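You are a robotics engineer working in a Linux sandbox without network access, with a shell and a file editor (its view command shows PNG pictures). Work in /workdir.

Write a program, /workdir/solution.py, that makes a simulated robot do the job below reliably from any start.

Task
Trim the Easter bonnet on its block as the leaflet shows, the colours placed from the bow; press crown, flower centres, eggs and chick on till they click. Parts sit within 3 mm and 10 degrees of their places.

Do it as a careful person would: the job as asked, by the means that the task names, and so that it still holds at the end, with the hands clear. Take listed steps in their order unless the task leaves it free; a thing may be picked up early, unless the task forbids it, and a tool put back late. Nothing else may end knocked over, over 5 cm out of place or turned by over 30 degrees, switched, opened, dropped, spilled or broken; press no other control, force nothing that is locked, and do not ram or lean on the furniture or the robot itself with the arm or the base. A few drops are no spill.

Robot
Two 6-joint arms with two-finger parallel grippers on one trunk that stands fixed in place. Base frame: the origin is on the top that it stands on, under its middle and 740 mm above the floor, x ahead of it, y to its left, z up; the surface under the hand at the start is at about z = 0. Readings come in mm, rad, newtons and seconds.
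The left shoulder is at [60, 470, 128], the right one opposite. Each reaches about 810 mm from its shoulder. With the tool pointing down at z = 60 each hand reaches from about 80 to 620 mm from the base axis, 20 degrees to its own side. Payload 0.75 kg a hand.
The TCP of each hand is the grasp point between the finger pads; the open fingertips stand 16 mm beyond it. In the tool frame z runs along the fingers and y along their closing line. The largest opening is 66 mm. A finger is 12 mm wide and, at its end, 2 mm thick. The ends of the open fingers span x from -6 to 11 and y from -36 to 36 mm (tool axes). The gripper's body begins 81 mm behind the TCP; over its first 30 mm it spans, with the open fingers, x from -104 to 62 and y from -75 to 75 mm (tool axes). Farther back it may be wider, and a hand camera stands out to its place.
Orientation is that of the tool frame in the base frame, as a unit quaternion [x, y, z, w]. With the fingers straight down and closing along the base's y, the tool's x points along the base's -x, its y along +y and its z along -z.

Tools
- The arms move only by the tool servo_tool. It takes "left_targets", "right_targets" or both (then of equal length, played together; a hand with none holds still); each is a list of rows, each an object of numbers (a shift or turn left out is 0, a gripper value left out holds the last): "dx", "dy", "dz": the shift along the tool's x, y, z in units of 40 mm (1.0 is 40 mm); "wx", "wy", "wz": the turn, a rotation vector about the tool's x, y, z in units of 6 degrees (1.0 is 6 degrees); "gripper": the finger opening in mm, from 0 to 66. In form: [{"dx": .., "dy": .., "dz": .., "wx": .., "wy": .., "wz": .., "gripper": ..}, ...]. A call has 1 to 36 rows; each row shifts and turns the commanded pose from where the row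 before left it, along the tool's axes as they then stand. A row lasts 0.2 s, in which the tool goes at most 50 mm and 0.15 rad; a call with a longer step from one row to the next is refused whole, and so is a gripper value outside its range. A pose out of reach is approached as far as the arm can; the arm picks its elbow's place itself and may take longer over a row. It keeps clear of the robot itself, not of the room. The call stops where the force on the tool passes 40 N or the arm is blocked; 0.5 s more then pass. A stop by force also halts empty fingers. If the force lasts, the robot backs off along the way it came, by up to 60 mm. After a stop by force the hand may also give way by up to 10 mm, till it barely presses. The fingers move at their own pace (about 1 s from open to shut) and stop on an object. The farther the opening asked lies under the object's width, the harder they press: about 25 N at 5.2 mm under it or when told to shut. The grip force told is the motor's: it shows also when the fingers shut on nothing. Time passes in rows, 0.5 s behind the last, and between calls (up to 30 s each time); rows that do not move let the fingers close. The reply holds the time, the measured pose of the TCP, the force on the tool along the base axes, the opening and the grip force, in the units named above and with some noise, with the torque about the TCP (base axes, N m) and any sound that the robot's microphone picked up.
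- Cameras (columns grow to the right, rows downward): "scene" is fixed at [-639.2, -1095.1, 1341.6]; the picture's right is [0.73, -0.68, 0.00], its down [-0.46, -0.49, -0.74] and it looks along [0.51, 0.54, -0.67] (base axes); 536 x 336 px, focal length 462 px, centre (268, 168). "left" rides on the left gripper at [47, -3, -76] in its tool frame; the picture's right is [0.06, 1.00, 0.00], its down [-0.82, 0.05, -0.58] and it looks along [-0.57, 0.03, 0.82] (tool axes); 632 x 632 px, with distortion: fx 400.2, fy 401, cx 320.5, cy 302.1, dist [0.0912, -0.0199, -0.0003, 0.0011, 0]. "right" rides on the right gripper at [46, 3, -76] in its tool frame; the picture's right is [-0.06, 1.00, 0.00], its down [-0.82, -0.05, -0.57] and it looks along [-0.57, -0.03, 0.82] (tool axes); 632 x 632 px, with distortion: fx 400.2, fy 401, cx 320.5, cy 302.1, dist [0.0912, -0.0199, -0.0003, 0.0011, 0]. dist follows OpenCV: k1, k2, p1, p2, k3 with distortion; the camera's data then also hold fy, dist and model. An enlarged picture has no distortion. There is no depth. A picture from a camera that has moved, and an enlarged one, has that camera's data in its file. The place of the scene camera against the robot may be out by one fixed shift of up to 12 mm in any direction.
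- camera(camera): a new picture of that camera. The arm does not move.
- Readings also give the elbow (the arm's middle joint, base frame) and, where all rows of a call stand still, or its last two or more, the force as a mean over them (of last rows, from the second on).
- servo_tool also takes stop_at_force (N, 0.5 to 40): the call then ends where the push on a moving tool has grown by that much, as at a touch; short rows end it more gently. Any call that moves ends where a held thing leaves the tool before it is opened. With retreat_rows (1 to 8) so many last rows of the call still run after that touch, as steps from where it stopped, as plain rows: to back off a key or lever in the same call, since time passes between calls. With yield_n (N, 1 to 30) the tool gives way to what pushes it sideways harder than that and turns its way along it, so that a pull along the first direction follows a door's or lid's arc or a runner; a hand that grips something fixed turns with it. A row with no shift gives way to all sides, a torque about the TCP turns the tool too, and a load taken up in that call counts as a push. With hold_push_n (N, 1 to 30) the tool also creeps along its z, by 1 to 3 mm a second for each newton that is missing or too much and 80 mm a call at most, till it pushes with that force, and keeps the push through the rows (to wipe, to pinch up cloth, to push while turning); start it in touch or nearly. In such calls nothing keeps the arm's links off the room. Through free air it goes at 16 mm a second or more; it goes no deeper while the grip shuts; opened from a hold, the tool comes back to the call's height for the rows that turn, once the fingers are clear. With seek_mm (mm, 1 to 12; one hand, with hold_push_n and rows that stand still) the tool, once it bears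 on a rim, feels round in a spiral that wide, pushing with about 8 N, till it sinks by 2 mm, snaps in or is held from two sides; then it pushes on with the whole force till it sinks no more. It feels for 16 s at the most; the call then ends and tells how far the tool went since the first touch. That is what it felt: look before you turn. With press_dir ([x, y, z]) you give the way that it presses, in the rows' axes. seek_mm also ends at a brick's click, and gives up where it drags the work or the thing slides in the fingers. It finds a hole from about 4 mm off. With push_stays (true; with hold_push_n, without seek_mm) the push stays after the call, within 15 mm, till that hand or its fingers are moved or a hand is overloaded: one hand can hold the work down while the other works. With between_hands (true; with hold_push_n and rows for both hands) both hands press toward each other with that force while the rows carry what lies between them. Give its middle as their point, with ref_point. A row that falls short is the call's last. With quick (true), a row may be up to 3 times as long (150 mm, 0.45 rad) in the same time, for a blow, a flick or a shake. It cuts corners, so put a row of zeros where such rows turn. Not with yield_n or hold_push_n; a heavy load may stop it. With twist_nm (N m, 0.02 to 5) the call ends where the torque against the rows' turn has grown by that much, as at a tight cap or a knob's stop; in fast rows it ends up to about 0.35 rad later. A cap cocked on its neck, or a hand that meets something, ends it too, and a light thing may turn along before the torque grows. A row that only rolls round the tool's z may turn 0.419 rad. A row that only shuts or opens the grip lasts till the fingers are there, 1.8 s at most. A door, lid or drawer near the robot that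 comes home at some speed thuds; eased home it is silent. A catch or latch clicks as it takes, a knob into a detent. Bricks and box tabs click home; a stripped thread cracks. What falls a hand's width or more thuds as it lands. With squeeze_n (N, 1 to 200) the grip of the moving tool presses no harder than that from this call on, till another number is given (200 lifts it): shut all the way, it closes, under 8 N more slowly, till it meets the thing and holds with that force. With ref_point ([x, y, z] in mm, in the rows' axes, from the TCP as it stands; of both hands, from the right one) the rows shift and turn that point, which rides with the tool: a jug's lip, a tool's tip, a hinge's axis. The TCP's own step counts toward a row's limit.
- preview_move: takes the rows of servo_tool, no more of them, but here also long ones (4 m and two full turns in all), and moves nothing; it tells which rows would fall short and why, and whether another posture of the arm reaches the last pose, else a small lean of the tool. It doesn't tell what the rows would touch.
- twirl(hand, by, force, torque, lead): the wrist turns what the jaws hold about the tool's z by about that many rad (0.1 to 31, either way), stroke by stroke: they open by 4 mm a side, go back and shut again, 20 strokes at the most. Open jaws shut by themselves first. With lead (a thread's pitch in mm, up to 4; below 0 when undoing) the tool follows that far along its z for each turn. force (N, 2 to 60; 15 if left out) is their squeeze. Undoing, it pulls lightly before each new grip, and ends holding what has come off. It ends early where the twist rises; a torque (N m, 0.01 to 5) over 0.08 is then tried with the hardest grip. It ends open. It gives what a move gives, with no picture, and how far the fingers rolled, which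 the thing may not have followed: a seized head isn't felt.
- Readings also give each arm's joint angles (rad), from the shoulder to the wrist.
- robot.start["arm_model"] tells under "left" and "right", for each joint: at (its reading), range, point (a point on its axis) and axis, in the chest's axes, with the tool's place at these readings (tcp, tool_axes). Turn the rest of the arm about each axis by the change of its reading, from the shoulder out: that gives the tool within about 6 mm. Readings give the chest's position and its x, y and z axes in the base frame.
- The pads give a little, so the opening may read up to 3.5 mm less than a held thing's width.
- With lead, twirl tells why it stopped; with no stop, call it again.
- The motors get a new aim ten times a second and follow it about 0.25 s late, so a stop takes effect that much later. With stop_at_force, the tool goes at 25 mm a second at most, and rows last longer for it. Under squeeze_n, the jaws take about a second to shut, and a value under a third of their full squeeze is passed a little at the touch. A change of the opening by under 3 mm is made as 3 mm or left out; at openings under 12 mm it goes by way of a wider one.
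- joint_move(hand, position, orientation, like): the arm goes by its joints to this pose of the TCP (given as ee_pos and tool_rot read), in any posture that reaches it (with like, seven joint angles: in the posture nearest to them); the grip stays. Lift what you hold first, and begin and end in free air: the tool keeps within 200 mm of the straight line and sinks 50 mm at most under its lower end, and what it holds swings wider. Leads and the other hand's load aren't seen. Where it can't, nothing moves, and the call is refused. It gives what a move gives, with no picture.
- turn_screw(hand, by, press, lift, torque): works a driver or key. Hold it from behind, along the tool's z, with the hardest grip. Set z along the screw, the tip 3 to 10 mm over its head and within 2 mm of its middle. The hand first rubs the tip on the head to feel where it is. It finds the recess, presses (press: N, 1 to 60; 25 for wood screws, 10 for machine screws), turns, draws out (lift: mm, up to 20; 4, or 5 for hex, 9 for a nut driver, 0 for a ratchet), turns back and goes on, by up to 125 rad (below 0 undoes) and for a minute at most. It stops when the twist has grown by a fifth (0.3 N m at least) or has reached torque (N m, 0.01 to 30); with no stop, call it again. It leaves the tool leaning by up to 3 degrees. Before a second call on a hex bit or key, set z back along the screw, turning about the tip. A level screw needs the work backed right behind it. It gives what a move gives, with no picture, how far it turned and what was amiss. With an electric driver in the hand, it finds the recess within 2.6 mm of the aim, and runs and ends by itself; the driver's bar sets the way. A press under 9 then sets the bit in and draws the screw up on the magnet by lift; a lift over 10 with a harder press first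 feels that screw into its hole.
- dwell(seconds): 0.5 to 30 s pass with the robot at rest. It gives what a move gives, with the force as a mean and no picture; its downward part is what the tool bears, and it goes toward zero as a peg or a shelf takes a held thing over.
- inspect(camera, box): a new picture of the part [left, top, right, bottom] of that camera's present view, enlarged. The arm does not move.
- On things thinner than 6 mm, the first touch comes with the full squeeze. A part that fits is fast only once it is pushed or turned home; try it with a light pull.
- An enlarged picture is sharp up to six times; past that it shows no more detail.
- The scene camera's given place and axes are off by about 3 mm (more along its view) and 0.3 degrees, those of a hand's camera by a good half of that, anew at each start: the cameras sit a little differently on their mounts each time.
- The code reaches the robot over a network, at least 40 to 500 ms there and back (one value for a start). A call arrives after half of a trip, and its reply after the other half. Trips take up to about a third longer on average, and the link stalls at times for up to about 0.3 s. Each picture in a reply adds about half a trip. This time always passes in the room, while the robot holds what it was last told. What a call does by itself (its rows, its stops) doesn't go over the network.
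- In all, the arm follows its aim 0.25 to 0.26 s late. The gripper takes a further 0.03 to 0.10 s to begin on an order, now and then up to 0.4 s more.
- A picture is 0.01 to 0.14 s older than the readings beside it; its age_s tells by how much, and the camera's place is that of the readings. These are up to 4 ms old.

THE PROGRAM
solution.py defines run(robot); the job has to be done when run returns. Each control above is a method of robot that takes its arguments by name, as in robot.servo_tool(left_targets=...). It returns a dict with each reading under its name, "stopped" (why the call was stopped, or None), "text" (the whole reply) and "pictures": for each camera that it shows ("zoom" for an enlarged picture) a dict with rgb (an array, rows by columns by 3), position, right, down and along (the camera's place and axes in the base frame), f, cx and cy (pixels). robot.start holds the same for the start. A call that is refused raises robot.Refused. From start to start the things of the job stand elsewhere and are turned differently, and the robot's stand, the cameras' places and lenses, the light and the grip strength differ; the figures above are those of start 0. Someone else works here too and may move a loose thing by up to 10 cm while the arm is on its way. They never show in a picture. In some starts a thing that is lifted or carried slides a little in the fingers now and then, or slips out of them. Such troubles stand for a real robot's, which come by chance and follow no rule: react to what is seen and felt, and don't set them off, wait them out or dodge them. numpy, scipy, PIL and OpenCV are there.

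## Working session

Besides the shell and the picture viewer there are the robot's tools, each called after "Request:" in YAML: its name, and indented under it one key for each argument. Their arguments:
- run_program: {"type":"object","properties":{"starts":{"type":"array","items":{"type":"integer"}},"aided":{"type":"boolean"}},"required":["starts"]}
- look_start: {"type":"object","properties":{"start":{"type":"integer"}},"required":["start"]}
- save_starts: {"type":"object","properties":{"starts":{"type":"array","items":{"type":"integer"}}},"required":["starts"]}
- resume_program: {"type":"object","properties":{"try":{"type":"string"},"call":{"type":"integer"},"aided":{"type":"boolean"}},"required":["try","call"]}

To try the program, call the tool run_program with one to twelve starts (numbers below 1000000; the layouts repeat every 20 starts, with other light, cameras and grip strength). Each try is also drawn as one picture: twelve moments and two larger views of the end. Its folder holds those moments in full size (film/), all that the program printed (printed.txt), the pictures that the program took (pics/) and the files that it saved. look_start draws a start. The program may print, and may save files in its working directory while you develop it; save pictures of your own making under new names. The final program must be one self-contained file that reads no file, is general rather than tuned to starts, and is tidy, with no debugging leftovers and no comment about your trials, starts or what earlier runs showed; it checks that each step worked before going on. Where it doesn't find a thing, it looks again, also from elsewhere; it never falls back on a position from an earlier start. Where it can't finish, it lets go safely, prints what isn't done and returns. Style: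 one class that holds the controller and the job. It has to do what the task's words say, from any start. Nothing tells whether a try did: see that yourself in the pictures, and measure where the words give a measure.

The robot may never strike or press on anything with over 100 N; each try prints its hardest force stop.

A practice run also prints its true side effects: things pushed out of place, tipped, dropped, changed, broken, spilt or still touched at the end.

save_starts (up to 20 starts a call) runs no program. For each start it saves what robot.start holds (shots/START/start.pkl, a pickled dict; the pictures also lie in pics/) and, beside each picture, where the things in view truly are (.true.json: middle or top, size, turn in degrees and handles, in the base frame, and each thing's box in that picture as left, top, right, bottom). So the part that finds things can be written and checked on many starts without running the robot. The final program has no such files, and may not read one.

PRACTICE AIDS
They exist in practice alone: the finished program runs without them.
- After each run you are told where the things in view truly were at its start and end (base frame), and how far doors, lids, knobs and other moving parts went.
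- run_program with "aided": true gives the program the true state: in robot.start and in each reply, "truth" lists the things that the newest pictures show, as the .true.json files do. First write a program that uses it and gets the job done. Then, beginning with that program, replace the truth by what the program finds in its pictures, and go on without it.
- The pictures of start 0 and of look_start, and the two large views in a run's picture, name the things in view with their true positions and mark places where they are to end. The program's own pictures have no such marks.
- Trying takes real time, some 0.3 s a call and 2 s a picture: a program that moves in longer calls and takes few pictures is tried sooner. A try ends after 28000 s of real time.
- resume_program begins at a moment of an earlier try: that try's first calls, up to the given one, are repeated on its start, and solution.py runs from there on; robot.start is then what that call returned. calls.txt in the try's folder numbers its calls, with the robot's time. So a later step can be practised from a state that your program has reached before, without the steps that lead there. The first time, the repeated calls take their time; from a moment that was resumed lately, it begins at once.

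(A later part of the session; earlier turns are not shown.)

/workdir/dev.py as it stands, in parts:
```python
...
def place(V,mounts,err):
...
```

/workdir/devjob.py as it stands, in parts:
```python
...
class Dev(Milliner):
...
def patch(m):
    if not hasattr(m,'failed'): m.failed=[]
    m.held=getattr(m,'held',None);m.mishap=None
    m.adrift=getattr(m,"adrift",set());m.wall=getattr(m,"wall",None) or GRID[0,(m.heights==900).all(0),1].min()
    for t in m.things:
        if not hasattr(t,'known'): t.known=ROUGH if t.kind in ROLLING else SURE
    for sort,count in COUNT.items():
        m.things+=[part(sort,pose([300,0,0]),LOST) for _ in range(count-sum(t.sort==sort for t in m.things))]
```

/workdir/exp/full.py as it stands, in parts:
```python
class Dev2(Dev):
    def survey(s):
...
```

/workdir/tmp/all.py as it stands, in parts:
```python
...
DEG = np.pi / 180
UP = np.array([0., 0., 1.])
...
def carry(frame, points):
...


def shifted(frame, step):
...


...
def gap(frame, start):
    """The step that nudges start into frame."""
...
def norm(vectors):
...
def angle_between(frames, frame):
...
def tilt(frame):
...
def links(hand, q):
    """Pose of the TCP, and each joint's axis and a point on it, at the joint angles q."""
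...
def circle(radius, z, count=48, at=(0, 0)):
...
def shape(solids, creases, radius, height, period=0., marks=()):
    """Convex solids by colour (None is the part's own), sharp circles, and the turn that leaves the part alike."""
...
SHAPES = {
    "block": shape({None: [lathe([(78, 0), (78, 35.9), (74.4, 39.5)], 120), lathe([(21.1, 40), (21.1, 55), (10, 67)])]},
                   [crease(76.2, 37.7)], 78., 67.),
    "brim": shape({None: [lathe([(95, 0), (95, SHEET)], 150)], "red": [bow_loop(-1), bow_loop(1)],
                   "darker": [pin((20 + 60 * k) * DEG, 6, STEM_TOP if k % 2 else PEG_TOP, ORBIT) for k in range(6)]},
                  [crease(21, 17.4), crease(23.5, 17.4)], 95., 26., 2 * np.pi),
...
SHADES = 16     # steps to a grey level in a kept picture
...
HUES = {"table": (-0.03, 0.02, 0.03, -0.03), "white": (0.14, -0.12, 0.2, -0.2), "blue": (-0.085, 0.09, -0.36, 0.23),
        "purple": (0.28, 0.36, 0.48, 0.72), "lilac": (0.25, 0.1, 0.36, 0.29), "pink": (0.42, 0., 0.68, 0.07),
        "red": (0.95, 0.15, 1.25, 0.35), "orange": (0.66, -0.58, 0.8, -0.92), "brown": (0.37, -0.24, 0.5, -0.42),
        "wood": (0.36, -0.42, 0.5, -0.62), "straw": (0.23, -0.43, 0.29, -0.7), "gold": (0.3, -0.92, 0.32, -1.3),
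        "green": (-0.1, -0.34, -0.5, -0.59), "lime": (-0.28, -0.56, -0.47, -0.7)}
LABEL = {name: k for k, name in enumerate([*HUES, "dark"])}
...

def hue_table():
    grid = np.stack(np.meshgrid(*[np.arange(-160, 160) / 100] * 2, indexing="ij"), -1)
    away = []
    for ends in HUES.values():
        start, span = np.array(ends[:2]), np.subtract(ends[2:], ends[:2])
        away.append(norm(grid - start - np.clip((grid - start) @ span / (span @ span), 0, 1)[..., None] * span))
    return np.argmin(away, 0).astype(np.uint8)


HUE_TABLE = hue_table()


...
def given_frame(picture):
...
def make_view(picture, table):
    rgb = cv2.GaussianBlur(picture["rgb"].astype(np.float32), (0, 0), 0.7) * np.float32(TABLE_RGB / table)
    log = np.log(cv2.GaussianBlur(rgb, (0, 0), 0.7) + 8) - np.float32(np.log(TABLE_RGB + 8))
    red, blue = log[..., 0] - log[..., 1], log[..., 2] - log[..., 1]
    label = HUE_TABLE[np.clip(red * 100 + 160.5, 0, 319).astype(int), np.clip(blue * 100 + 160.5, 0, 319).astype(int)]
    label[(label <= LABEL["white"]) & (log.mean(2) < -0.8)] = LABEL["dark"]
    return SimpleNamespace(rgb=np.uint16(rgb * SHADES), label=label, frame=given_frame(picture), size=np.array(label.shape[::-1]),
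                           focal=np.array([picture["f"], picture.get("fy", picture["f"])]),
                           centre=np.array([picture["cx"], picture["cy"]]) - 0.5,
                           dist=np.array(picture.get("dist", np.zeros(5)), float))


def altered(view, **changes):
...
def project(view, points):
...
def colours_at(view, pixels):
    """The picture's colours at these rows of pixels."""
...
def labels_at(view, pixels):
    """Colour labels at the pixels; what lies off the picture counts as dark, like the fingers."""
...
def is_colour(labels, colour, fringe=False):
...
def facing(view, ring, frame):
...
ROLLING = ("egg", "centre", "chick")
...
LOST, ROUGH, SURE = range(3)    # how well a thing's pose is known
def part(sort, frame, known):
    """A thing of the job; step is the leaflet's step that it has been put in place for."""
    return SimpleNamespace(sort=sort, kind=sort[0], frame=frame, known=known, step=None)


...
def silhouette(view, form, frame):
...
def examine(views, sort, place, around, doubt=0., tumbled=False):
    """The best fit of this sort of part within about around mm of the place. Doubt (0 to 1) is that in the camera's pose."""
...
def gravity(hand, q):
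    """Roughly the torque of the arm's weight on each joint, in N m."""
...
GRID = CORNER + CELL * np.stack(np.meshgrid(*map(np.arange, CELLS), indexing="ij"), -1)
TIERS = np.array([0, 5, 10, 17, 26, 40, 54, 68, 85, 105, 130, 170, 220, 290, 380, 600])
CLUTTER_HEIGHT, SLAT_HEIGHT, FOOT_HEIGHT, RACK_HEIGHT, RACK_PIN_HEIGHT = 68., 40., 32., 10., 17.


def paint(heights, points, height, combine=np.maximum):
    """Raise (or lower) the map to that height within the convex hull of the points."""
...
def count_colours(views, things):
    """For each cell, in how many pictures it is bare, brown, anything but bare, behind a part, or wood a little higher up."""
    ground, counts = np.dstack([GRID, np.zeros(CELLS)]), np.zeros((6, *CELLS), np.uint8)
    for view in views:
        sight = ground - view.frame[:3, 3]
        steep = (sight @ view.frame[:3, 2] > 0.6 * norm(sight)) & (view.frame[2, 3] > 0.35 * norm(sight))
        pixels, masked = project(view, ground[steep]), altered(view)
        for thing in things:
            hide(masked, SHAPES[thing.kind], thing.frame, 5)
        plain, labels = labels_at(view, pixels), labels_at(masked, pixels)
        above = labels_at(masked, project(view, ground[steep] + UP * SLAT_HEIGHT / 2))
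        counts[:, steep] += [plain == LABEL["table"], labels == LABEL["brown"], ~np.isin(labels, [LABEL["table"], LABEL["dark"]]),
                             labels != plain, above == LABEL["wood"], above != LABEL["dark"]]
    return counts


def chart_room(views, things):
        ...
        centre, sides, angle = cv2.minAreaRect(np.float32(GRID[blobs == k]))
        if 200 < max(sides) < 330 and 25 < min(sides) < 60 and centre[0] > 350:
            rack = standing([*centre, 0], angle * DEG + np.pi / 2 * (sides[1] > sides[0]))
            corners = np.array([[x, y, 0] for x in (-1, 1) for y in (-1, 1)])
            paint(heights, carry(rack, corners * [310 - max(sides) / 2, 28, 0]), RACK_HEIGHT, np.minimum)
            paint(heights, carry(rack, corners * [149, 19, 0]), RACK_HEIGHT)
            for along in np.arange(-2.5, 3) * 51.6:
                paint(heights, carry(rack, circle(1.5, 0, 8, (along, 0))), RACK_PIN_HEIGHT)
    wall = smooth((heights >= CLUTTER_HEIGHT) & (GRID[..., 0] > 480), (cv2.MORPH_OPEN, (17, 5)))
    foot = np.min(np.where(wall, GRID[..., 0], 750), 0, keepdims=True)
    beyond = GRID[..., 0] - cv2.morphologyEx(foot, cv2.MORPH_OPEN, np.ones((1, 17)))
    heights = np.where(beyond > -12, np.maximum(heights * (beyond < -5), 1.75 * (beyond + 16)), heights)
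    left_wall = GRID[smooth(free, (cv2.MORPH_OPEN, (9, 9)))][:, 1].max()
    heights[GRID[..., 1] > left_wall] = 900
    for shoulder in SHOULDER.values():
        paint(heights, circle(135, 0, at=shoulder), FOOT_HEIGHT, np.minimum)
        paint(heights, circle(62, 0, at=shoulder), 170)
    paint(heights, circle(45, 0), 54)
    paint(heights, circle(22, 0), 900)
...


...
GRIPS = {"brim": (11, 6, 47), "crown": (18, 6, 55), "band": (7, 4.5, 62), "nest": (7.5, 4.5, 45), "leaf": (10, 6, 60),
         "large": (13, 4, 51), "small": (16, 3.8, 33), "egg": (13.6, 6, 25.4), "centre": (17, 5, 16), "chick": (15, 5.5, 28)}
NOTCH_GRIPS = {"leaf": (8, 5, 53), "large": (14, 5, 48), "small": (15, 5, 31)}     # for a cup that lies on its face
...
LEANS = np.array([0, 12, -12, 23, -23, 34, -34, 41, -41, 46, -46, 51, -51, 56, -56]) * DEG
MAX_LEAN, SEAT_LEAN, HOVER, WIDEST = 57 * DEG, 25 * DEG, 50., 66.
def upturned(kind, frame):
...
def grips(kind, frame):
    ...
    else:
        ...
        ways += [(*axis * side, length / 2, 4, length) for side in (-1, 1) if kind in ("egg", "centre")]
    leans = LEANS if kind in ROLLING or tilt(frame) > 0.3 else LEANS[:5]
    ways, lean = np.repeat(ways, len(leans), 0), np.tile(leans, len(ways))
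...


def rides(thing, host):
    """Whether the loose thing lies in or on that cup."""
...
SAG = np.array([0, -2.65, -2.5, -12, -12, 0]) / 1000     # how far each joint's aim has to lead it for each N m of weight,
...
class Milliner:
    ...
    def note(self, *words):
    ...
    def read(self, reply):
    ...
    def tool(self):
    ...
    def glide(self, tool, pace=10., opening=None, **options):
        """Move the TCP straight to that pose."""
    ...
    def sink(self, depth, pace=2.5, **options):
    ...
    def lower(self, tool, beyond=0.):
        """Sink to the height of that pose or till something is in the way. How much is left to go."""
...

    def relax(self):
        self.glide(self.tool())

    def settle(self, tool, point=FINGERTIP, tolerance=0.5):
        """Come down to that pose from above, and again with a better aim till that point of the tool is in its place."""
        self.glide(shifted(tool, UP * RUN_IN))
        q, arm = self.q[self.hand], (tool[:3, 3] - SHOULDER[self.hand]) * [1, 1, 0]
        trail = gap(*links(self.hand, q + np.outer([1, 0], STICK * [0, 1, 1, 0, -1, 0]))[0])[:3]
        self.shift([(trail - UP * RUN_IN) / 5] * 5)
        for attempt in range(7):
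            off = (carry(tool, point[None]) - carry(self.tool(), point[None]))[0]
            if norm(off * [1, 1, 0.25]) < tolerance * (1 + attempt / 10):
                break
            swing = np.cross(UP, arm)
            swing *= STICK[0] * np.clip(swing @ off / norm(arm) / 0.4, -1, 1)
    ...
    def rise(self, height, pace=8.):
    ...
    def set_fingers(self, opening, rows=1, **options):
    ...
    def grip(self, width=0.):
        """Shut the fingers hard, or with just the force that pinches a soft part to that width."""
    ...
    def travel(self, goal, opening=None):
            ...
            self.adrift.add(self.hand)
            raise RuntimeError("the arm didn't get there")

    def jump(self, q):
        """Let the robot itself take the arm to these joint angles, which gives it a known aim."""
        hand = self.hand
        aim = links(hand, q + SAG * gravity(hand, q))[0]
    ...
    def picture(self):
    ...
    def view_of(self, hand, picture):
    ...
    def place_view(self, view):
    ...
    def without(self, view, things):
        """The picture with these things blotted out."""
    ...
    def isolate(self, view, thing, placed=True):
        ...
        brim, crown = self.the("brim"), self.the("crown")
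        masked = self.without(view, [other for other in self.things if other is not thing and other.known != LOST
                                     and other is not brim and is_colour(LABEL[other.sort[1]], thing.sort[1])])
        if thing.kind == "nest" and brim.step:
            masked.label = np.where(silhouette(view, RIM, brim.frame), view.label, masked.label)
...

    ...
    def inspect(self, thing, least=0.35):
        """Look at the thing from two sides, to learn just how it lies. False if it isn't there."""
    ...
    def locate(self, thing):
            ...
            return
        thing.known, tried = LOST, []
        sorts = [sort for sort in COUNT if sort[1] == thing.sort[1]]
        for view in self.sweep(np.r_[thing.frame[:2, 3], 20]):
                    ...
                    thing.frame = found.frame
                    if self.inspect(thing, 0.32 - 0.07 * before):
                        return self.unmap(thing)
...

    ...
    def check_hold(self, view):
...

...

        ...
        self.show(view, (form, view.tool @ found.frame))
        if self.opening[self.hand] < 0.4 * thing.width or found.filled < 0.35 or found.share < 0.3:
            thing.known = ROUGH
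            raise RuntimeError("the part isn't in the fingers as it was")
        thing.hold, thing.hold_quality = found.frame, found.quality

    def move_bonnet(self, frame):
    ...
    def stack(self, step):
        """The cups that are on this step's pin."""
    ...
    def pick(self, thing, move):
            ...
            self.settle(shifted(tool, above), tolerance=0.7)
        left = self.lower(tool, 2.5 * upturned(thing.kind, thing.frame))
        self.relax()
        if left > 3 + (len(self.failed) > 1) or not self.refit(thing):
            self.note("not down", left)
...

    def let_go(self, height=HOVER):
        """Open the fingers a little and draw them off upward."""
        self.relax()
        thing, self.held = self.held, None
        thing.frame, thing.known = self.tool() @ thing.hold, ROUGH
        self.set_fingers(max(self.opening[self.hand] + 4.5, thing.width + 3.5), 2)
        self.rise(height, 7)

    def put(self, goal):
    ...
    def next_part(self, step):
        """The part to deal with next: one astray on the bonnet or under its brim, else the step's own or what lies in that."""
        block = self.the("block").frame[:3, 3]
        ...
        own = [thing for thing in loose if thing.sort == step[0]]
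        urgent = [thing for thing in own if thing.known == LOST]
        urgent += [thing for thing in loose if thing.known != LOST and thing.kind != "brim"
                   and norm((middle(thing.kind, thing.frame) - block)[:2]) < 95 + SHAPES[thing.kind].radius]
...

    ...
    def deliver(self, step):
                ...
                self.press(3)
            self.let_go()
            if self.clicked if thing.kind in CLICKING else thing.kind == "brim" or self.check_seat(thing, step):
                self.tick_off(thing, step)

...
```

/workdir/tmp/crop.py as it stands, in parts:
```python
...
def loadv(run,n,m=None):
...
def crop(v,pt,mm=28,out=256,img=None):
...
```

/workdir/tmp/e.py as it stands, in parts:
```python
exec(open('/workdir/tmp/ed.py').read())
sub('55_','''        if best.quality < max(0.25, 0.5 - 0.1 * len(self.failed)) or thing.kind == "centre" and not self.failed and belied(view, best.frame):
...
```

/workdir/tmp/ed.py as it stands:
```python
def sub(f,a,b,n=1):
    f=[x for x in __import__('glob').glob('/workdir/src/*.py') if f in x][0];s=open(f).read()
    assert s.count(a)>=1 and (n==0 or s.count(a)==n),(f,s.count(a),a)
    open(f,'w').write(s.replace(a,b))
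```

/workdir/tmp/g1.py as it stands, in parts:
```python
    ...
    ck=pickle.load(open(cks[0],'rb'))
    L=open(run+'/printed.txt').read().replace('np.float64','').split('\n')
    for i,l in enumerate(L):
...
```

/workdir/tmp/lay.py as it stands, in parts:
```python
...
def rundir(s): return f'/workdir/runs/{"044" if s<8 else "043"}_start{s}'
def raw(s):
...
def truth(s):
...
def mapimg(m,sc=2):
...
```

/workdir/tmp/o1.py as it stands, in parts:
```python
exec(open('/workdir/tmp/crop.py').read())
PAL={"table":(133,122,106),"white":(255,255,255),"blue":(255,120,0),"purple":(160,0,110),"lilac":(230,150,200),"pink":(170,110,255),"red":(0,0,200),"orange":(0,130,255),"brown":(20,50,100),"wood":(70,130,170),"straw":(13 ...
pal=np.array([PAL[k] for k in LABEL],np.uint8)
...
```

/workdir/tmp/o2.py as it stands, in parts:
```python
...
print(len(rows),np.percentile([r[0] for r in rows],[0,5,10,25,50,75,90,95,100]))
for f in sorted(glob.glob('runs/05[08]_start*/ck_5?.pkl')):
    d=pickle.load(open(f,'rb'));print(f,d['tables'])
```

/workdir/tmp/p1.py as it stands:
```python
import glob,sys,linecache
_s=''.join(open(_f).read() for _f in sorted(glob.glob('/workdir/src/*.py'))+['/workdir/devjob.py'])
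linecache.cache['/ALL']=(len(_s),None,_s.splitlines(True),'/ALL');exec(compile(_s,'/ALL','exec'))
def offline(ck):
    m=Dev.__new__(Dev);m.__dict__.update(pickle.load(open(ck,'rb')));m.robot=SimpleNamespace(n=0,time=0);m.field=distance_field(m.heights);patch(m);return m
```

```bash
cd /workdir; cp -r src old/src_d; cat > tmp/e1.py <<'E'
exec(open('/workdir/tmp/ed.py').read())
sub('40_',"""        paint(heights, circle(62, 0, at=shoulder), 170)
""","""        paint(heights, circle(115, 0, at=shoulder), 140)    # the robot lets its hand come no nearer to the arm's foot
        paint(heights, circle(62, 0, at=shoulder), 170)
""")
sub('40_',"""        pixels, masked = project(view, ground[steep]), altered(view)
""","""        view = altered(view, label=np.where(view.glare, LABEL["white"], view.label))
        pixels, masked = project(view, ground[steep]), altered(view)
""")
sub('30_','''def hue_table():
    grid = np.stack(np.meshgrid(*[np.arange(-160, 160) / 100] * 2, indexing="ij"), -1)
    away = []
    for ends in HUES.values():
        start, span = np.array(ends[:2]), np.subtract(ends[2:], ends[:2])
        away.append(norm(grid - start - np.clip((grid - start) @ span / (span @ span), 0, 1)[..., None] * span))
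    return np.argmin(away, 0).astype(np.uint8)


HUE_TABLE = hue_table()
''','''def hue_table(burnt):
    """The nearest colour for each hue; where the picture's red is burnt out, a pixel may be redder than it seems."""
    grid = np.stack(np.meshgrid(*[np.arange(-160, 160) / 100] * 2, indexing="ij"), -1)
    away = []
    for ends in HUES.values():
        start, span = np.array(ends[:2]), np.subtract(ends[2:], ends[:2])
        off = grid - start - np.clip((grid - start) @ span / (span @ span), 0, 1)[..., None] * span
        away.append(norm(np.where(burnt & (off < [0, -np.inf]), off / 5, off)) + burnt * (start[0] < -0.05))
    return np.argmin(away, 0).astype(np.uint8)


HUE_TABLES = np.array([hue_table(False), hue_table(True)])
''')
sub('30_','''    label = HUE_TABLE[np.clip(red * 100 + 160.5, 0, 319).astype(int), np.clip(blue * 100 + 160.5, 0, 319).astype(int)]
''','''    burnt = cv2.blur(picture["rgb"], (3, 3)) > 247
    label = HUE_TABLES[(burnt[..., 0].astype(int), *np.clip(np.array([red, blue]) * 100 + 160.5, 0, 319).astype(int))]
''')
sub('30_','''    return SimpleNamespace(rgb=np.uint16(rgb * SHADES), label=label, frame=given_frame(picture), size=np.array(label.shape[::-1]),
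                           focal=np.array([picture["f"], picture.get("fy", picture["f"])]),
''','''    return SimpleNamespace(rgb=np.uint16(rgb * SHADES), label=label, glare=burnt.all(-1), frame=given_frame(picture),
                           size=np.array(label.shape[::-1]), focal=np.array([picture["f"], picture.get("fy", picture["f"])]),
''')
E
python tmp/e1.py; python tmp/o1.py 058_start14 427 430 432 510 337 353
```

```text
{'left': array([116., 133., 148.]), 'right': array([219., 222., 228.])}
```

View /workdir/tmp/m.png

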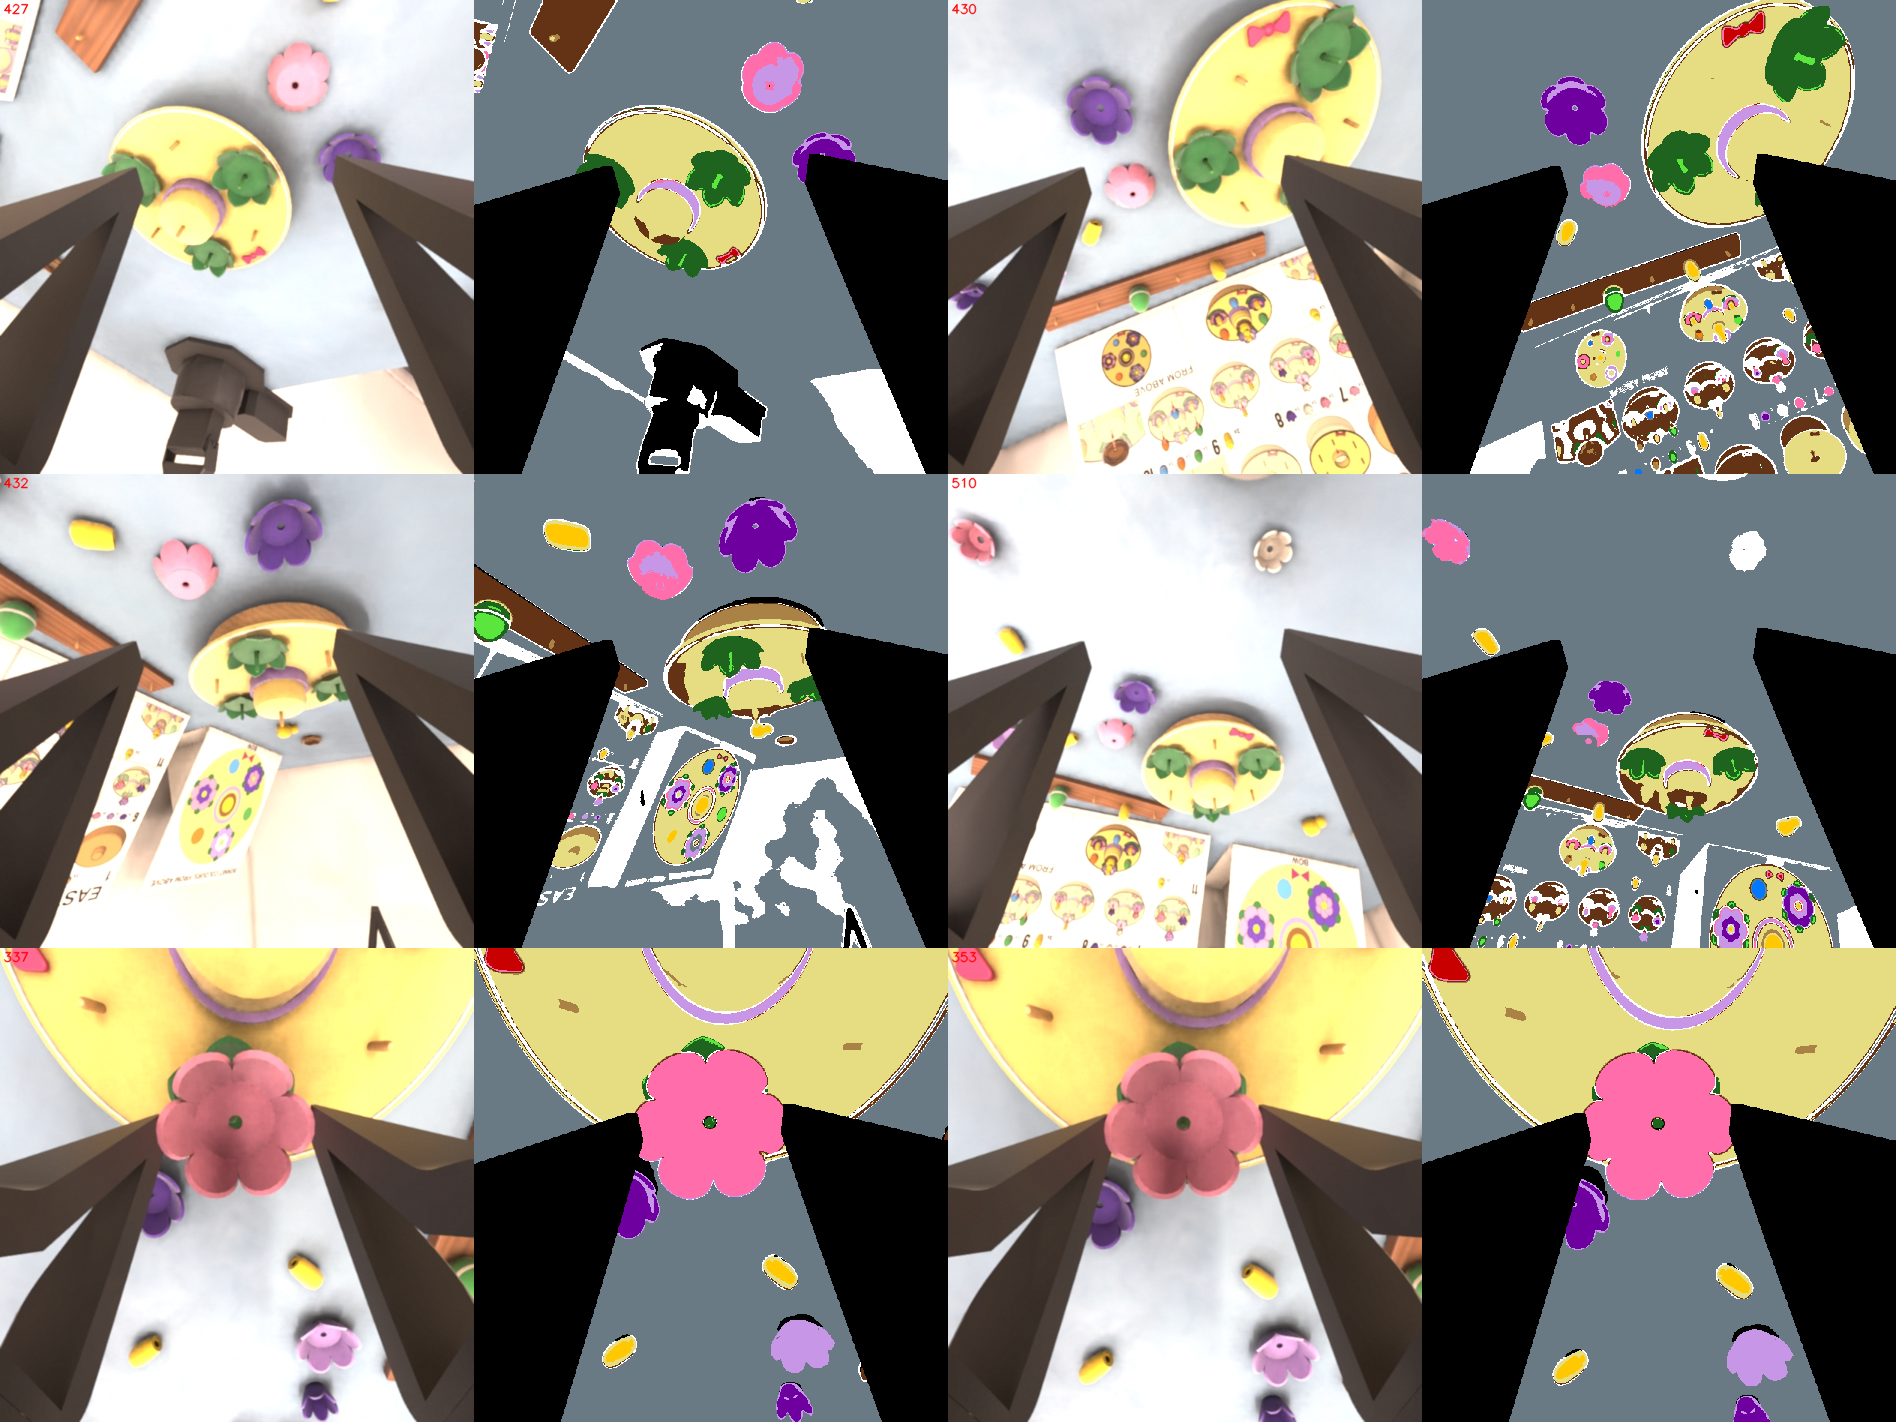

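```bash
cd /workdir; cat > tmp/e2.py <<'E'
exec(open('/workdir/tmp/ed.py').read())
sub('30_','''    for ends in HUES.values():
''','''    for name, ends in HUES.items():
''')
sub('30_','''        away.append(norm(np.where(burnt & (off < [0, -np.inf]), off / 5, off)) + burnt * (start[0] < -0.05))
''','''        off[..., 0] /= np.where(burnt & (off[..., 0] < 0), 5, 1)
        away.append(norm(off) + (burnt and name in ("blue", "purple", "brown", "green", "lime")))
''')
# grips
sub('45_','"centre": (17, 5, 16)','"centre": (20, 4, 16)')
sub('45_','LEANS if kind in ROLLING or tilt(frame) > 0.3 else LEANS[:5]','LEANS if kind in ROLLING or tilt(frame) > 0.3 else LEANS[:7]')
# travel
sub('50_','''            raise RuntimeError("the arm didn't get there")
''','''            raise RuntimeError("the arm didn't get there")
        q = self.q[self.hand]
        if norm(gap(self.command[self.hand], links(self.hand, q + SAG * gravity(self.hand, q))[0])[:3]) > 6:
            self.jump(goal)
''')
sub('50_','''    def relax(self):
        self.glide(self.tool())
''','''    def relax(self):
        self.glide(self.tool())

    def alight(self, tool, beyond=0.):
        """Lower the hand to that pose and let it rest; again if the joints have stuck or slipped. How much is left to go."""
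        for _ in range(3):
            if self.tool()[2, 3] < tool[2, 3]:
                self.sink(-10)
            left = self.lower(tool, beyond)
            self.relax()
            if left > 3 or -2 - beyond < self.tool()[2, 3] - tool[2, 3] < 2:
                break
        return left
''')
sub('65_','''        left = self.lower(tool, 2.5 * upturned(thing.kind, thing.frame))
        self.relax()
''','''        left = self.alight(tool, 2.5 * upturned(thing.kind, thing.frame))
''')
sub('65_','''    def let_go(self, height=HOVER):
        """Open the fingers a little and draw them off upward."""
        self.relax()
        thing, self.held = self.held, None
        thing.frame, thing.known = self.tool() @ thing.hold, ROUGH
        self.set_fingers(max(self.opening[self.hand] + 4.5, thing.width + 3.5), 2)
        self.rise(height, 7)
''','''    def spread(self, opening):
        """Open the fingers that far. False if something holds them back."""
        self.set_fingers(opening, 2)
        return self.opening[self.hand] > min(opening, WIDEST) - 2

    def let_go(self, height=HOVER, nested=False):
        """Open the fingers a little and draw them off upward; where they jam in the flower around, let go from higher up."""
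        self.relax()
        thing, self.held, start = self.held, None, self.tool()
        thing.frame, thing.known = start @ thing.hold, ROUGH
        opening = max(self.opening[self.hand] + 4.5, thing.width + 3.5)
        for lift in (3, 6, 9, 0):
            if self.spread(opening) and nested:
                self.rise(12, 4)
                nested = not self.spread(opening + 8)
            if not nested or not lift:
                break
            self.note("JAMMED", self.opening[self.hand], opening)
            self.glide(start, 4)
            self.grip()
            self.glide(shifted(start, UP * lift))
        self.rise(start[2, 3] + height - self.tool()[2, 3], 7)
''')
sub('65_','''            self.let_go()
''','''            self.let_go(nested=thing.kind in ("large", "small", "centre"))
''')
# isolate
sub('55_','''        masked = self.without(view, [other for other in self.things if other is not thing and other.known != LOST
                                     and other is not brim and is_colour(LABEL[other.sort[1]], thing.sort[1])])
''','''        alike = [other for other in self.things if other is not thing and other is not brim and other.known != LOST
                 and is_colour(LABEL[other.sort[1]], thing.sort[1])]
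        if thing.kind == "egg":
            alike = [other for other in alike if placed and not rides(thing, other)]
        masked = self.without(view, alike)
''')
sub('55_','''        if self.opening[self.hand] < 0.4 * thing.width or found.filled < 0.35 or found.share < 0.3:
            thing.known = ROUGH
            raise RuntimeError("the part isn't in the fingers as it was")
        thing.hold, thing.hold_quality = found.frame, found.quality
''','''        seen = self.opening[self.hand] > 0.4 * thing.width and found.filled > 0.35 and found.share > 0.3
        swung = thing.kind == "brim" and angle_between(found.frame, thing.hold) > 0.12
        if seen:
            thing.hold, thing.hold_quality = found.frame, found.quality
        if swung or not seen:
            thing.known = ROUGH
            raise RuntimeError("the part isn't in the fingers as it was")
''')
E
python tmp/e2.py; cat > tmp/o4.py <<'E'
exec(open('/workdir/tmp/crop.py').read())
import os,re
def stripe(v,f):
    ring=SHAPES['egg'].marks[0];P=ring[0][facing(v,ring,f)]
    if len(P)<4: return None
    L=[np.log(colours_at(v,project(v,carry(f,P+UP*dz)[None]))[0]+8) for dz in (-4,-1,0,1,4)]
    lab=labels_at(v,project(v,carry(f,P)))
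    k=lab!=LABEL['dark']
    if k.sum()<4: return None
    c=np.max([l[:,0] for l in L[1:4]],0)-np.maximum(L[0][:,0],L[4][:,0])
    return round(float(np.median(c[k])),2),round(float(np.mean(~is_colour(lab[k],'lime'))),2)
def exact(v,f):
    l=v.label[silhouette(v,SHAPES['egg'],f)>0];return round(float((l==LABEL['lime']).sum()/((l!=LABEL['dark']).sum()+1)),2)
ims=[]
for run in sorted(glob.glob('runs/05[08]_start*')):
    L=open(run+'/printed.txt').read().split('\n');run=run[5:]
    ns=sorted(int(f.split('_')[-1][:-4]) for f in glob.glob(f'runs/{run}/v_*.pkl'));seen={}
    for l in L:
        g=re.match(r"\[(\d+) .*inspect \('(egg|leaf)', '(lime|green)'\) \S+ \S+ (\S+) \[(.*?)\]",l)
        if not g or seen.get(g[2],0)>=2: continue
        seen[g[2]]=seen.get(g[2],0)+1
        n=int(g[1]);V=[loadv(run,k)[1] for k in ns[ns.index(n)-1:ns.index(n)+1]];place=np.array(g[5].split(),float)
        f=examine(V,('egg','lime'),np.r_[place[:2],2],28,tumbled=True)
        print(run,n,g[2],g[4],f and (round(f.quality,2),[stripe(v,f.frame) for v in V],[exact(v,f.frame) for v in V],round(tilt(f.frame)/DEG)),flush=True)
E
python tmp/o4.py 2>&1 | sed 's/np.float64//g'
```

```text
050_start0 253 leaf 0.79 ((0.13), [(-0.05, 1.0), (-0.07, 0.8)], [0.29, 0.02], 160)
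050_start0 278 leaf 0.84 ((0.16), [(-0.01, 1.0), None], [0.01, 0.02], 23)
050_start15 1298 egg 0.86 ((0.86), [(0.9, 1.0), (0.95, 1.0)], [0.56, 0.28], 98)
050_start15 1335 egg 0.86 ((0.85), [(0.92, 1.0), (0.94, 1.0)], [0.51, 0.59], 98)
050_start18 924 egg 0.92 ((0.92), [(0.92, 1.0), (0.88, 1.0)], [0.57, 0.59], 98)
050_start18 951 egg 0.82 ((0.84), [(0.83, 1.0), (0.94, 1.0)], [0.54, 0.56], 97)
050_start2 261 leaf 0.88 ((0.22), [(-0.23, 0.0), (-0.09, 0.0)], [0.0, 0.0], 163)
050_start2 314 leaf 0.87 ((0.22), [None, (-0.09, 0.0)], [0.0, 0.0], 176)
050_start4 1140 egg 0.89 ((0.89), [(0.79, 1.0), (0.86, 1.0)], [0.61, 0.64], 98)
050_start4 1173 egg 0.84 ((0.82), [(0.85, 1.0), (0.83, 1.0)], [0.63, 0.58], 98)
058_start0 255 leaf 0.79 ((0.14), [None, None], [0.0, 0.03], 177)
058_start0 318 leaf 0.71 ((0.18), [None, None], [0.0, 0.0], 5)
058_start1 156 egg 0.23 ((0.87), [(0.81, 1.0), (0.74, 1.0)], [0.6, 0.53], 89)
058_start1 295 leaf 0.86 ((0.21), [(-0.06, 0.0), None], [0.25, 0.04], 154)
058_start1 345 leaf 0.85 ((0.24), [None, None], [0.03, 0.06], 152)
058_start10 325 egg 0.0 ((0.82), [(0.92, 1.0), (0.72, 1.0)], [0.59, 0.47], 98)
058_start13 361 leaf 0.86 ((0.18), [(-0.06, 0.71), (-0.1, 0.0)], [0.01, 0.05], 30)
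058_start14 261 leaf 0.88 ((0.18), [(-0.13, 0.0), (-0.11, 0.21)], [0.0, 0.0], 156)
058_start16 167 leaf 0.83 ((0.25), [(-0.17, 0.0), None], [0.0, 0.2], 27)
058_start16 1014 egg 0.74 ((0.71), [(0.83, 1.0), (0.92, 1.0)], [0.55, 0.59], 98)
058_start16 1042 egg 0.72 ((0.72), [(0.87, 0.22), (0.92, 1.0)], [0.6, 0.63], 93)
058_start17 1262 egg 0.85 ((0.83), [(0.96, 1.0), (0.89, 1.0)], [0.62, 0.64], 97)
058_start2 1141 egg 0.86 ((0.86), [(0.88, 1.0), (0.82, 1.0)], [0.61, 0.6], 98)
058_start3 216 leaf 0.77 ((0.18), [None, None], [0.29, 0.05], 152)
058_start3 267 leaf 0.8 ((0.24), [(-0.35, 0.08), (-0.1, 0.15)], [0.0, 0.0], 132)
058_start3 1414 egg 0.8 ((0.75), [(0.94, 1.0), (0.84, 1.0)], [0.65, 0.59], 98)
058_start5 870 egg 0.76 ((0.77), [(0.9, 1.0), (0.45, 1.0)], [0.57, 0.64], 99)
058_start9 1001 egg 0.71 ((0.8), [(0.93, 1.0), (0.82, 1.0)], [0.67, 0.61], 100)
058_start9 1029 egg 0.81 ((0.81), [(0.74, 1.0), (0.9, 1.0)], [0.58, 0.65], 98)
```

```bash
cd /workdir; cat > tmp/e3.py <<'E'
exec(open('/workdir/tmp/ed.py').read())
sub('55_','self.inspect(thing, 0.32 - 0.07 * before):','self.inspect(thing, 0.32 - 0.07 * before * (thing.kind != "egg")):')
sub('55_','''        thing.known, tried = LOST, []
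''','''        thing.known, thing.sweeps, tried = LOST, thing.sweeps + 1, []
''')
sub('35_','''    """A thing of the job; step is the leaflet's step that it has been put in place for."""
    return SimpleNamespace(sort=sort, kind=sort[0], frame=frame, known=known, step=None)''','''    """A thing of the job; step is the leaflet's step that it is in place for, sweeps how often it has been searched for."""
    return SimpleNamespace(sort=sort, kind=sort[0], frame=frame, known=known, step=None, sweeps=0)''')
sub('65_','''        """The part to deal with next: one astray on the bonnet or under its brim, else the step's own or what lies in that."""''','''        """The part to deal with next: a lost one, one astray by the bonnet, else the step's own or what lies in that."""''')
sub('65_','''        urgent = [thing for thing in own if thing.known == LOST]
''','''        urgent = [thing for thing in loose if thing.known == LOST and (thing.sort == step[0] or 3 * thing.sweeps <= len(self.failed))]
''')
E
python tmp/e3.py; sed -i "s/        if not hasattr(t,'known')/        t.sweeps=getattr(t,'sweeps',0)\n&/" devjob.py; cat tmp/s2.py; ls tmp/ck*.pkl | wc -l
```

```text
# offline survey from the pictures of a run
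__name__='x';exec(open('/workdir/tmp/lay.py').read())
import json,faulthandler,resource;faulthandler.dump_traceback_later(200,exit=True)
def survey_of(run):
    s=int(run.split('start')[1])%20;r=raw(s)
    def load(f): return dict(json.load(open(f[:-4]+'.json')),rgb=cv2.imread(f)[:,:,::-1].copy())
    F=[f for f in sorted(glob.glob(f'/workdir/runs/{run}/pics/*.png')) if '000_' not in f];P=iter(map(load,F))
    m=Dev(SimpleNamespace(start=r['start'],Refused=KeyError))
    m.jump=m.follow=lambda *a,**k:None;m.picture=lambda:next(P)
    old=offline(rundir(s)+'/ck_54.pkl');m.q,m.command,m.opening=old.q,old.command,old.opening
    m.survey();return m
t0=time.time();m=survey_of(sys.argv[1]);print(time.time()-t0,resource.getrusage(0).ru_maxrss/1e3,'MB',[t.sort for t in m.things if t.known==LOST])
20
```

```bash
cd /workdir; ls runs/058_start14/pics | head -8; cat > tmp/o5.py <<'E'
# offline survey from raw.pkl -> tmp/ckS.pkl
__name__='x';exec(open('/workdir/tmp/lay.py').read())
import json
def survey_of(s):
    r=raw(s);run=rundir(s)
    def load(f): return dict(json.load(open(f[:-4]+'.json')),rgb=cv2.imread(f)[:,:,::-1].copy())
    F=[f for f in sorted(glob.glob(f'{run}/pics/*.png')) if '000_' not in f];P=iter(map(load,F))
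    m=Dev(SimpleNamespace(start=r['start'],Refused=KeyError))
    m.jump=m.follow=lambda *a,**k:None;m.picture=lambda:next(P)
    old=offline(run+'/ck_54.pkl');m.q,m.command,m.opening=old.q,old.command,old.opening
    m.survey();return m,old
for s in map(int,sys.argv[1:]):
    t0=time.time();m,old=survey_of(s);print(s,round(time.time()-t0),[t.sort for t in m.things if t.known==LOST],flush=True)
    d={k:v for k,v in m.__dict__.items() if k not in('robot','field','jump','follow','picture')};d['reply']={};d['calls']=54
    if s==14: cv2.imwrite('/workdir/tmp/m.png',np.vstack([mapimg(offline('/workdir/tmp/ck14.pkl')),mapimg(m)]))
    pickle.dump(d,open(f'/workdir/tmp/ck{s}.pkl','wb'))
E
(python tmp/o5.py 14 0 & python tmp/o5.py 4 2; wait)
```

```text
000_left.json
000_left.png
000_right.json
000_right.png
000_scene.json
000_scene.png
004_left.json
004_left.png
4 37 []
14 38 [('egg', 'orange')]
0 28 []
2 36 []
```

View /workdir/tmp/m.png

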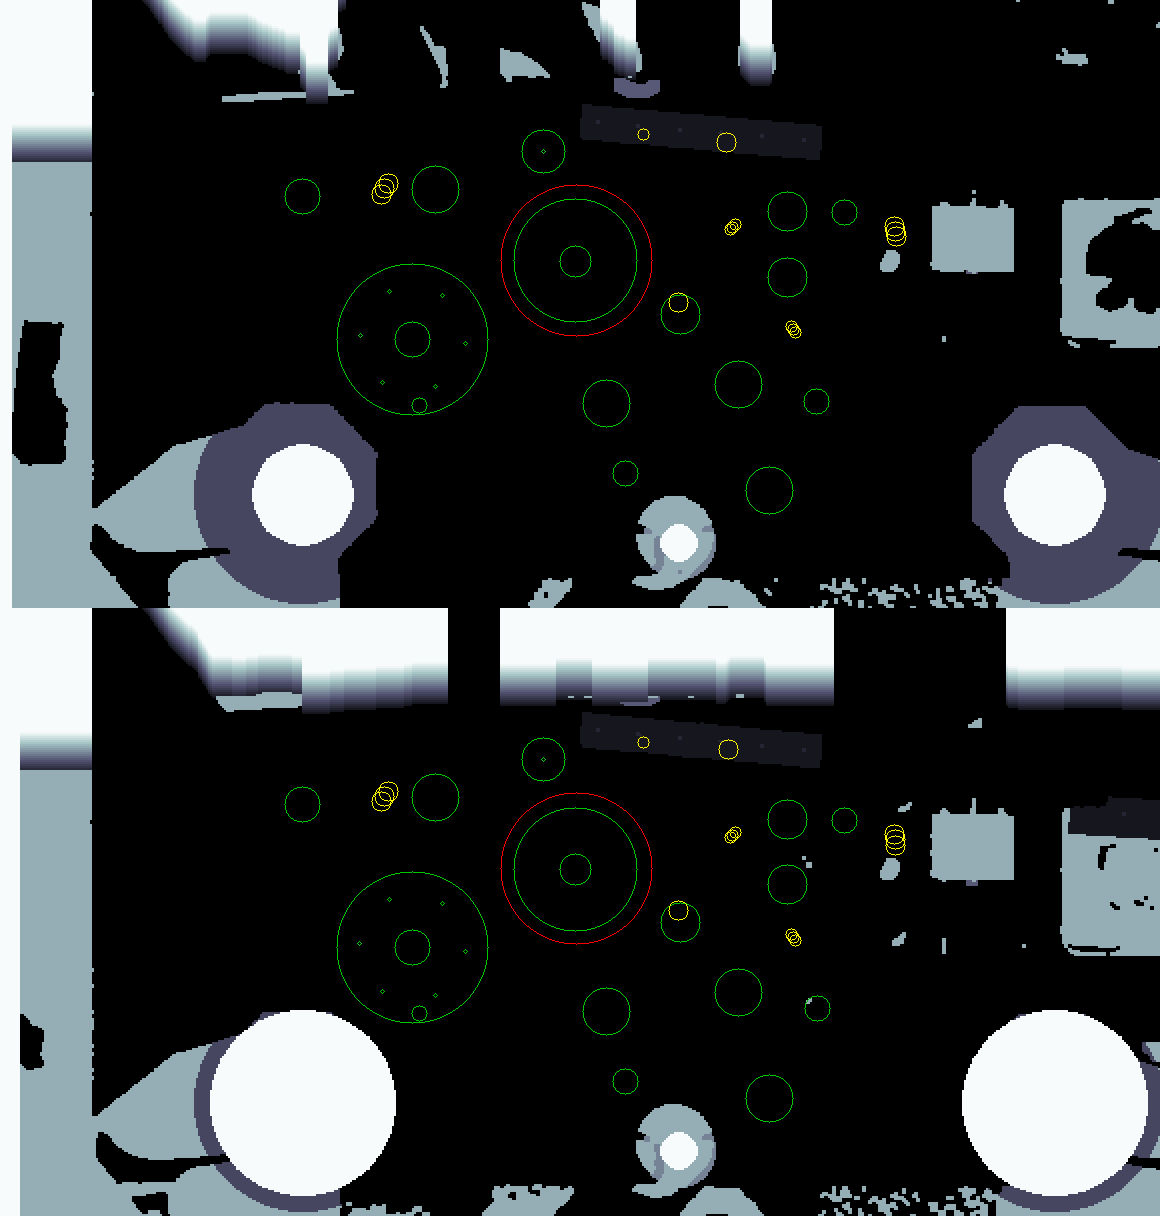

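```bash
cd /workdir; python - <<'E'
exec(open('/workdir/tmp/ed.py').read())
sub('40_','np.where(view.glare, LABEL["white"], view.label)','np.where(view.glare, LABEL["dark"], view.label)')
E
python tmp/o5.py 14; cp tmp/m.png tmp/m2.png; cat > tmp/o6.py <<'E'
import sys;sys.argv=sys.argv[:1]
exec(open('/workdir/tmp/o1.py').read())
import json
m=offline('/workdir/tmp/ck14.pkl');T=[t for t in truth(14) if 'egg' in t['name']];print([(t['name'],t['c']) for t in T]);c=[t['c'] for t in T if 'orange' in t['name']][0]
ims=[]
for f in sorted(glob.glob(rundir(14)+'/pics/*right.png'))[1:]:
    p=dict(json.load(open(f[:-4]+'.json')),rgb=cv2.imread(f)[:,:,::-1].copy());v=m.place_view(m.view_of('right',p));v.raw=p['rgb']
    ims+=[crop(v,c,40,150),crop(v,c,40,150,pal[v.label])]
    u=project(v,c[None]+3)[0].astype(int)
    if (u>0).all() and (u<632).all(): print(v.raw[u[1],u[0]])
grid(ims,8);a=cv2.imread('/workdir/tmp/m.png');b=cv2.imread('/workdir/tmp/m2.png')[608:];cv2.imwrite('/workdir/tmp/m.png',np.vstack([a[:,:b.shape[1]],b]))
E
python tmp/o6.py
```

```text
14 44 [('egg', 'orange')]
[]Traceback (most recent call last):
  File "/workdir/tmp/o6.py", line 4, in <module>
    m=offline('/workdir/tmp/ck14.pkl');T=[t for t in truth(14) if 'egg' in t['name']];print([(t['name'],t['c']) for t in T]);c=[t['c'] for t in T if 'orange' in t['name']][0]
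                                                                                                                               ~~~~~~~~~~~~~~~~~~~~~~~~~~~~~~~~~~~~~~~~~~~~^^^
IndexError: list index out of range
```

View /workdir/tmp/m.png

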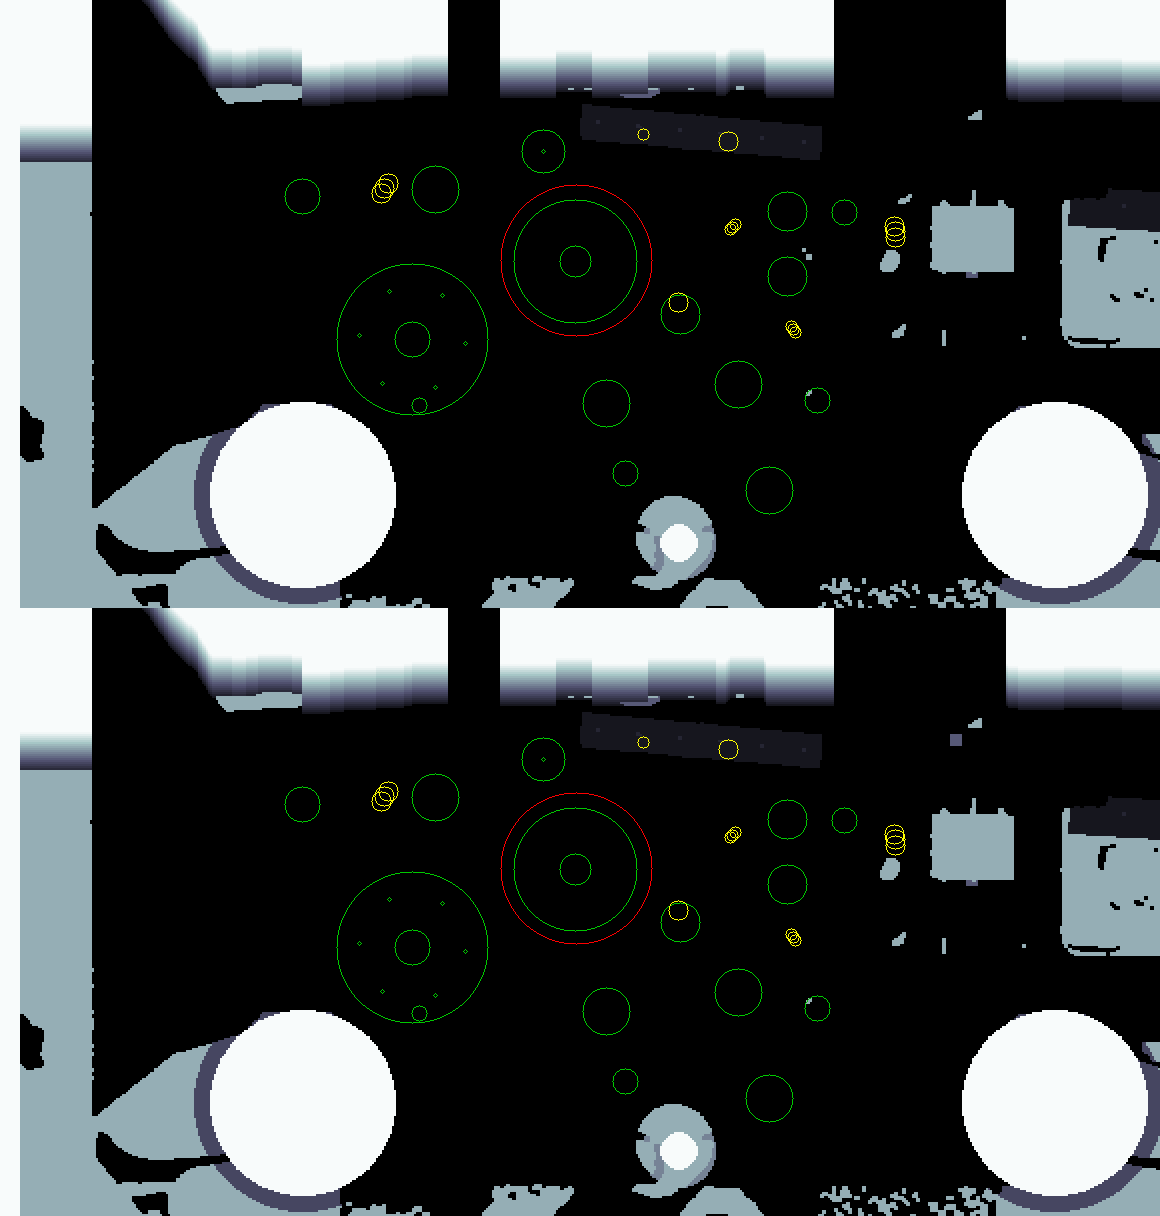

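```bash
cd /workdir; python - <<'E'
exec(open('/workdir/tmp/ed.py').read())
sub('40_','''        view = altered(view, label=np.where(view.glare, LABEL["dark"], view.label))
''','')
sub('40_','''        counts[:, steep] += [plain == LABEL["table"], labels == LABEL["brown"], ~np.isin(labels, [LABEL["table"], LABEL["dark"]]),
                             labels != plain, above == LABEL["wood"], above != LABEL["dark"]]
''','''        page = (labels_at(altered(view, label=view.glare), pixels) == 1) & (ground[steep, 0] > BACK)
        counts[:, steep] += [(plain == LABEL["table"]) & ~page, labels == LABEL["brown"],
                             ~np.isin(labels, [LABEL["table"], LABEL["dark"]]), labels != plain,
                             above == LABEL["wood"], above != LABEL["dark"]]
''')
sub('40_','(GRID[..., 0] > 480)','(GRID[..., 0] > BACK)')
sub('40_','''RACK_PIN_HEIGHT = 68., 40., 32., 10., 17.
''','''RACK_PIN_HEIGHT = 68., 40., 32., 10., 17.
BACK = 480.     # beyond this x, what isn't bare table may be the standing leaflet
''')
E
sed -i "s/T=\[t for t in truth(14).*$/c=np.array([352.,-262,12])/" tmp/o6.py; sed -i "s/;a=cv2.imread.*$//" tmp/o6.py; python tmp/o6.py
```

```text
[224 203 192]
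[227 216 210]
[210 199 195]
```

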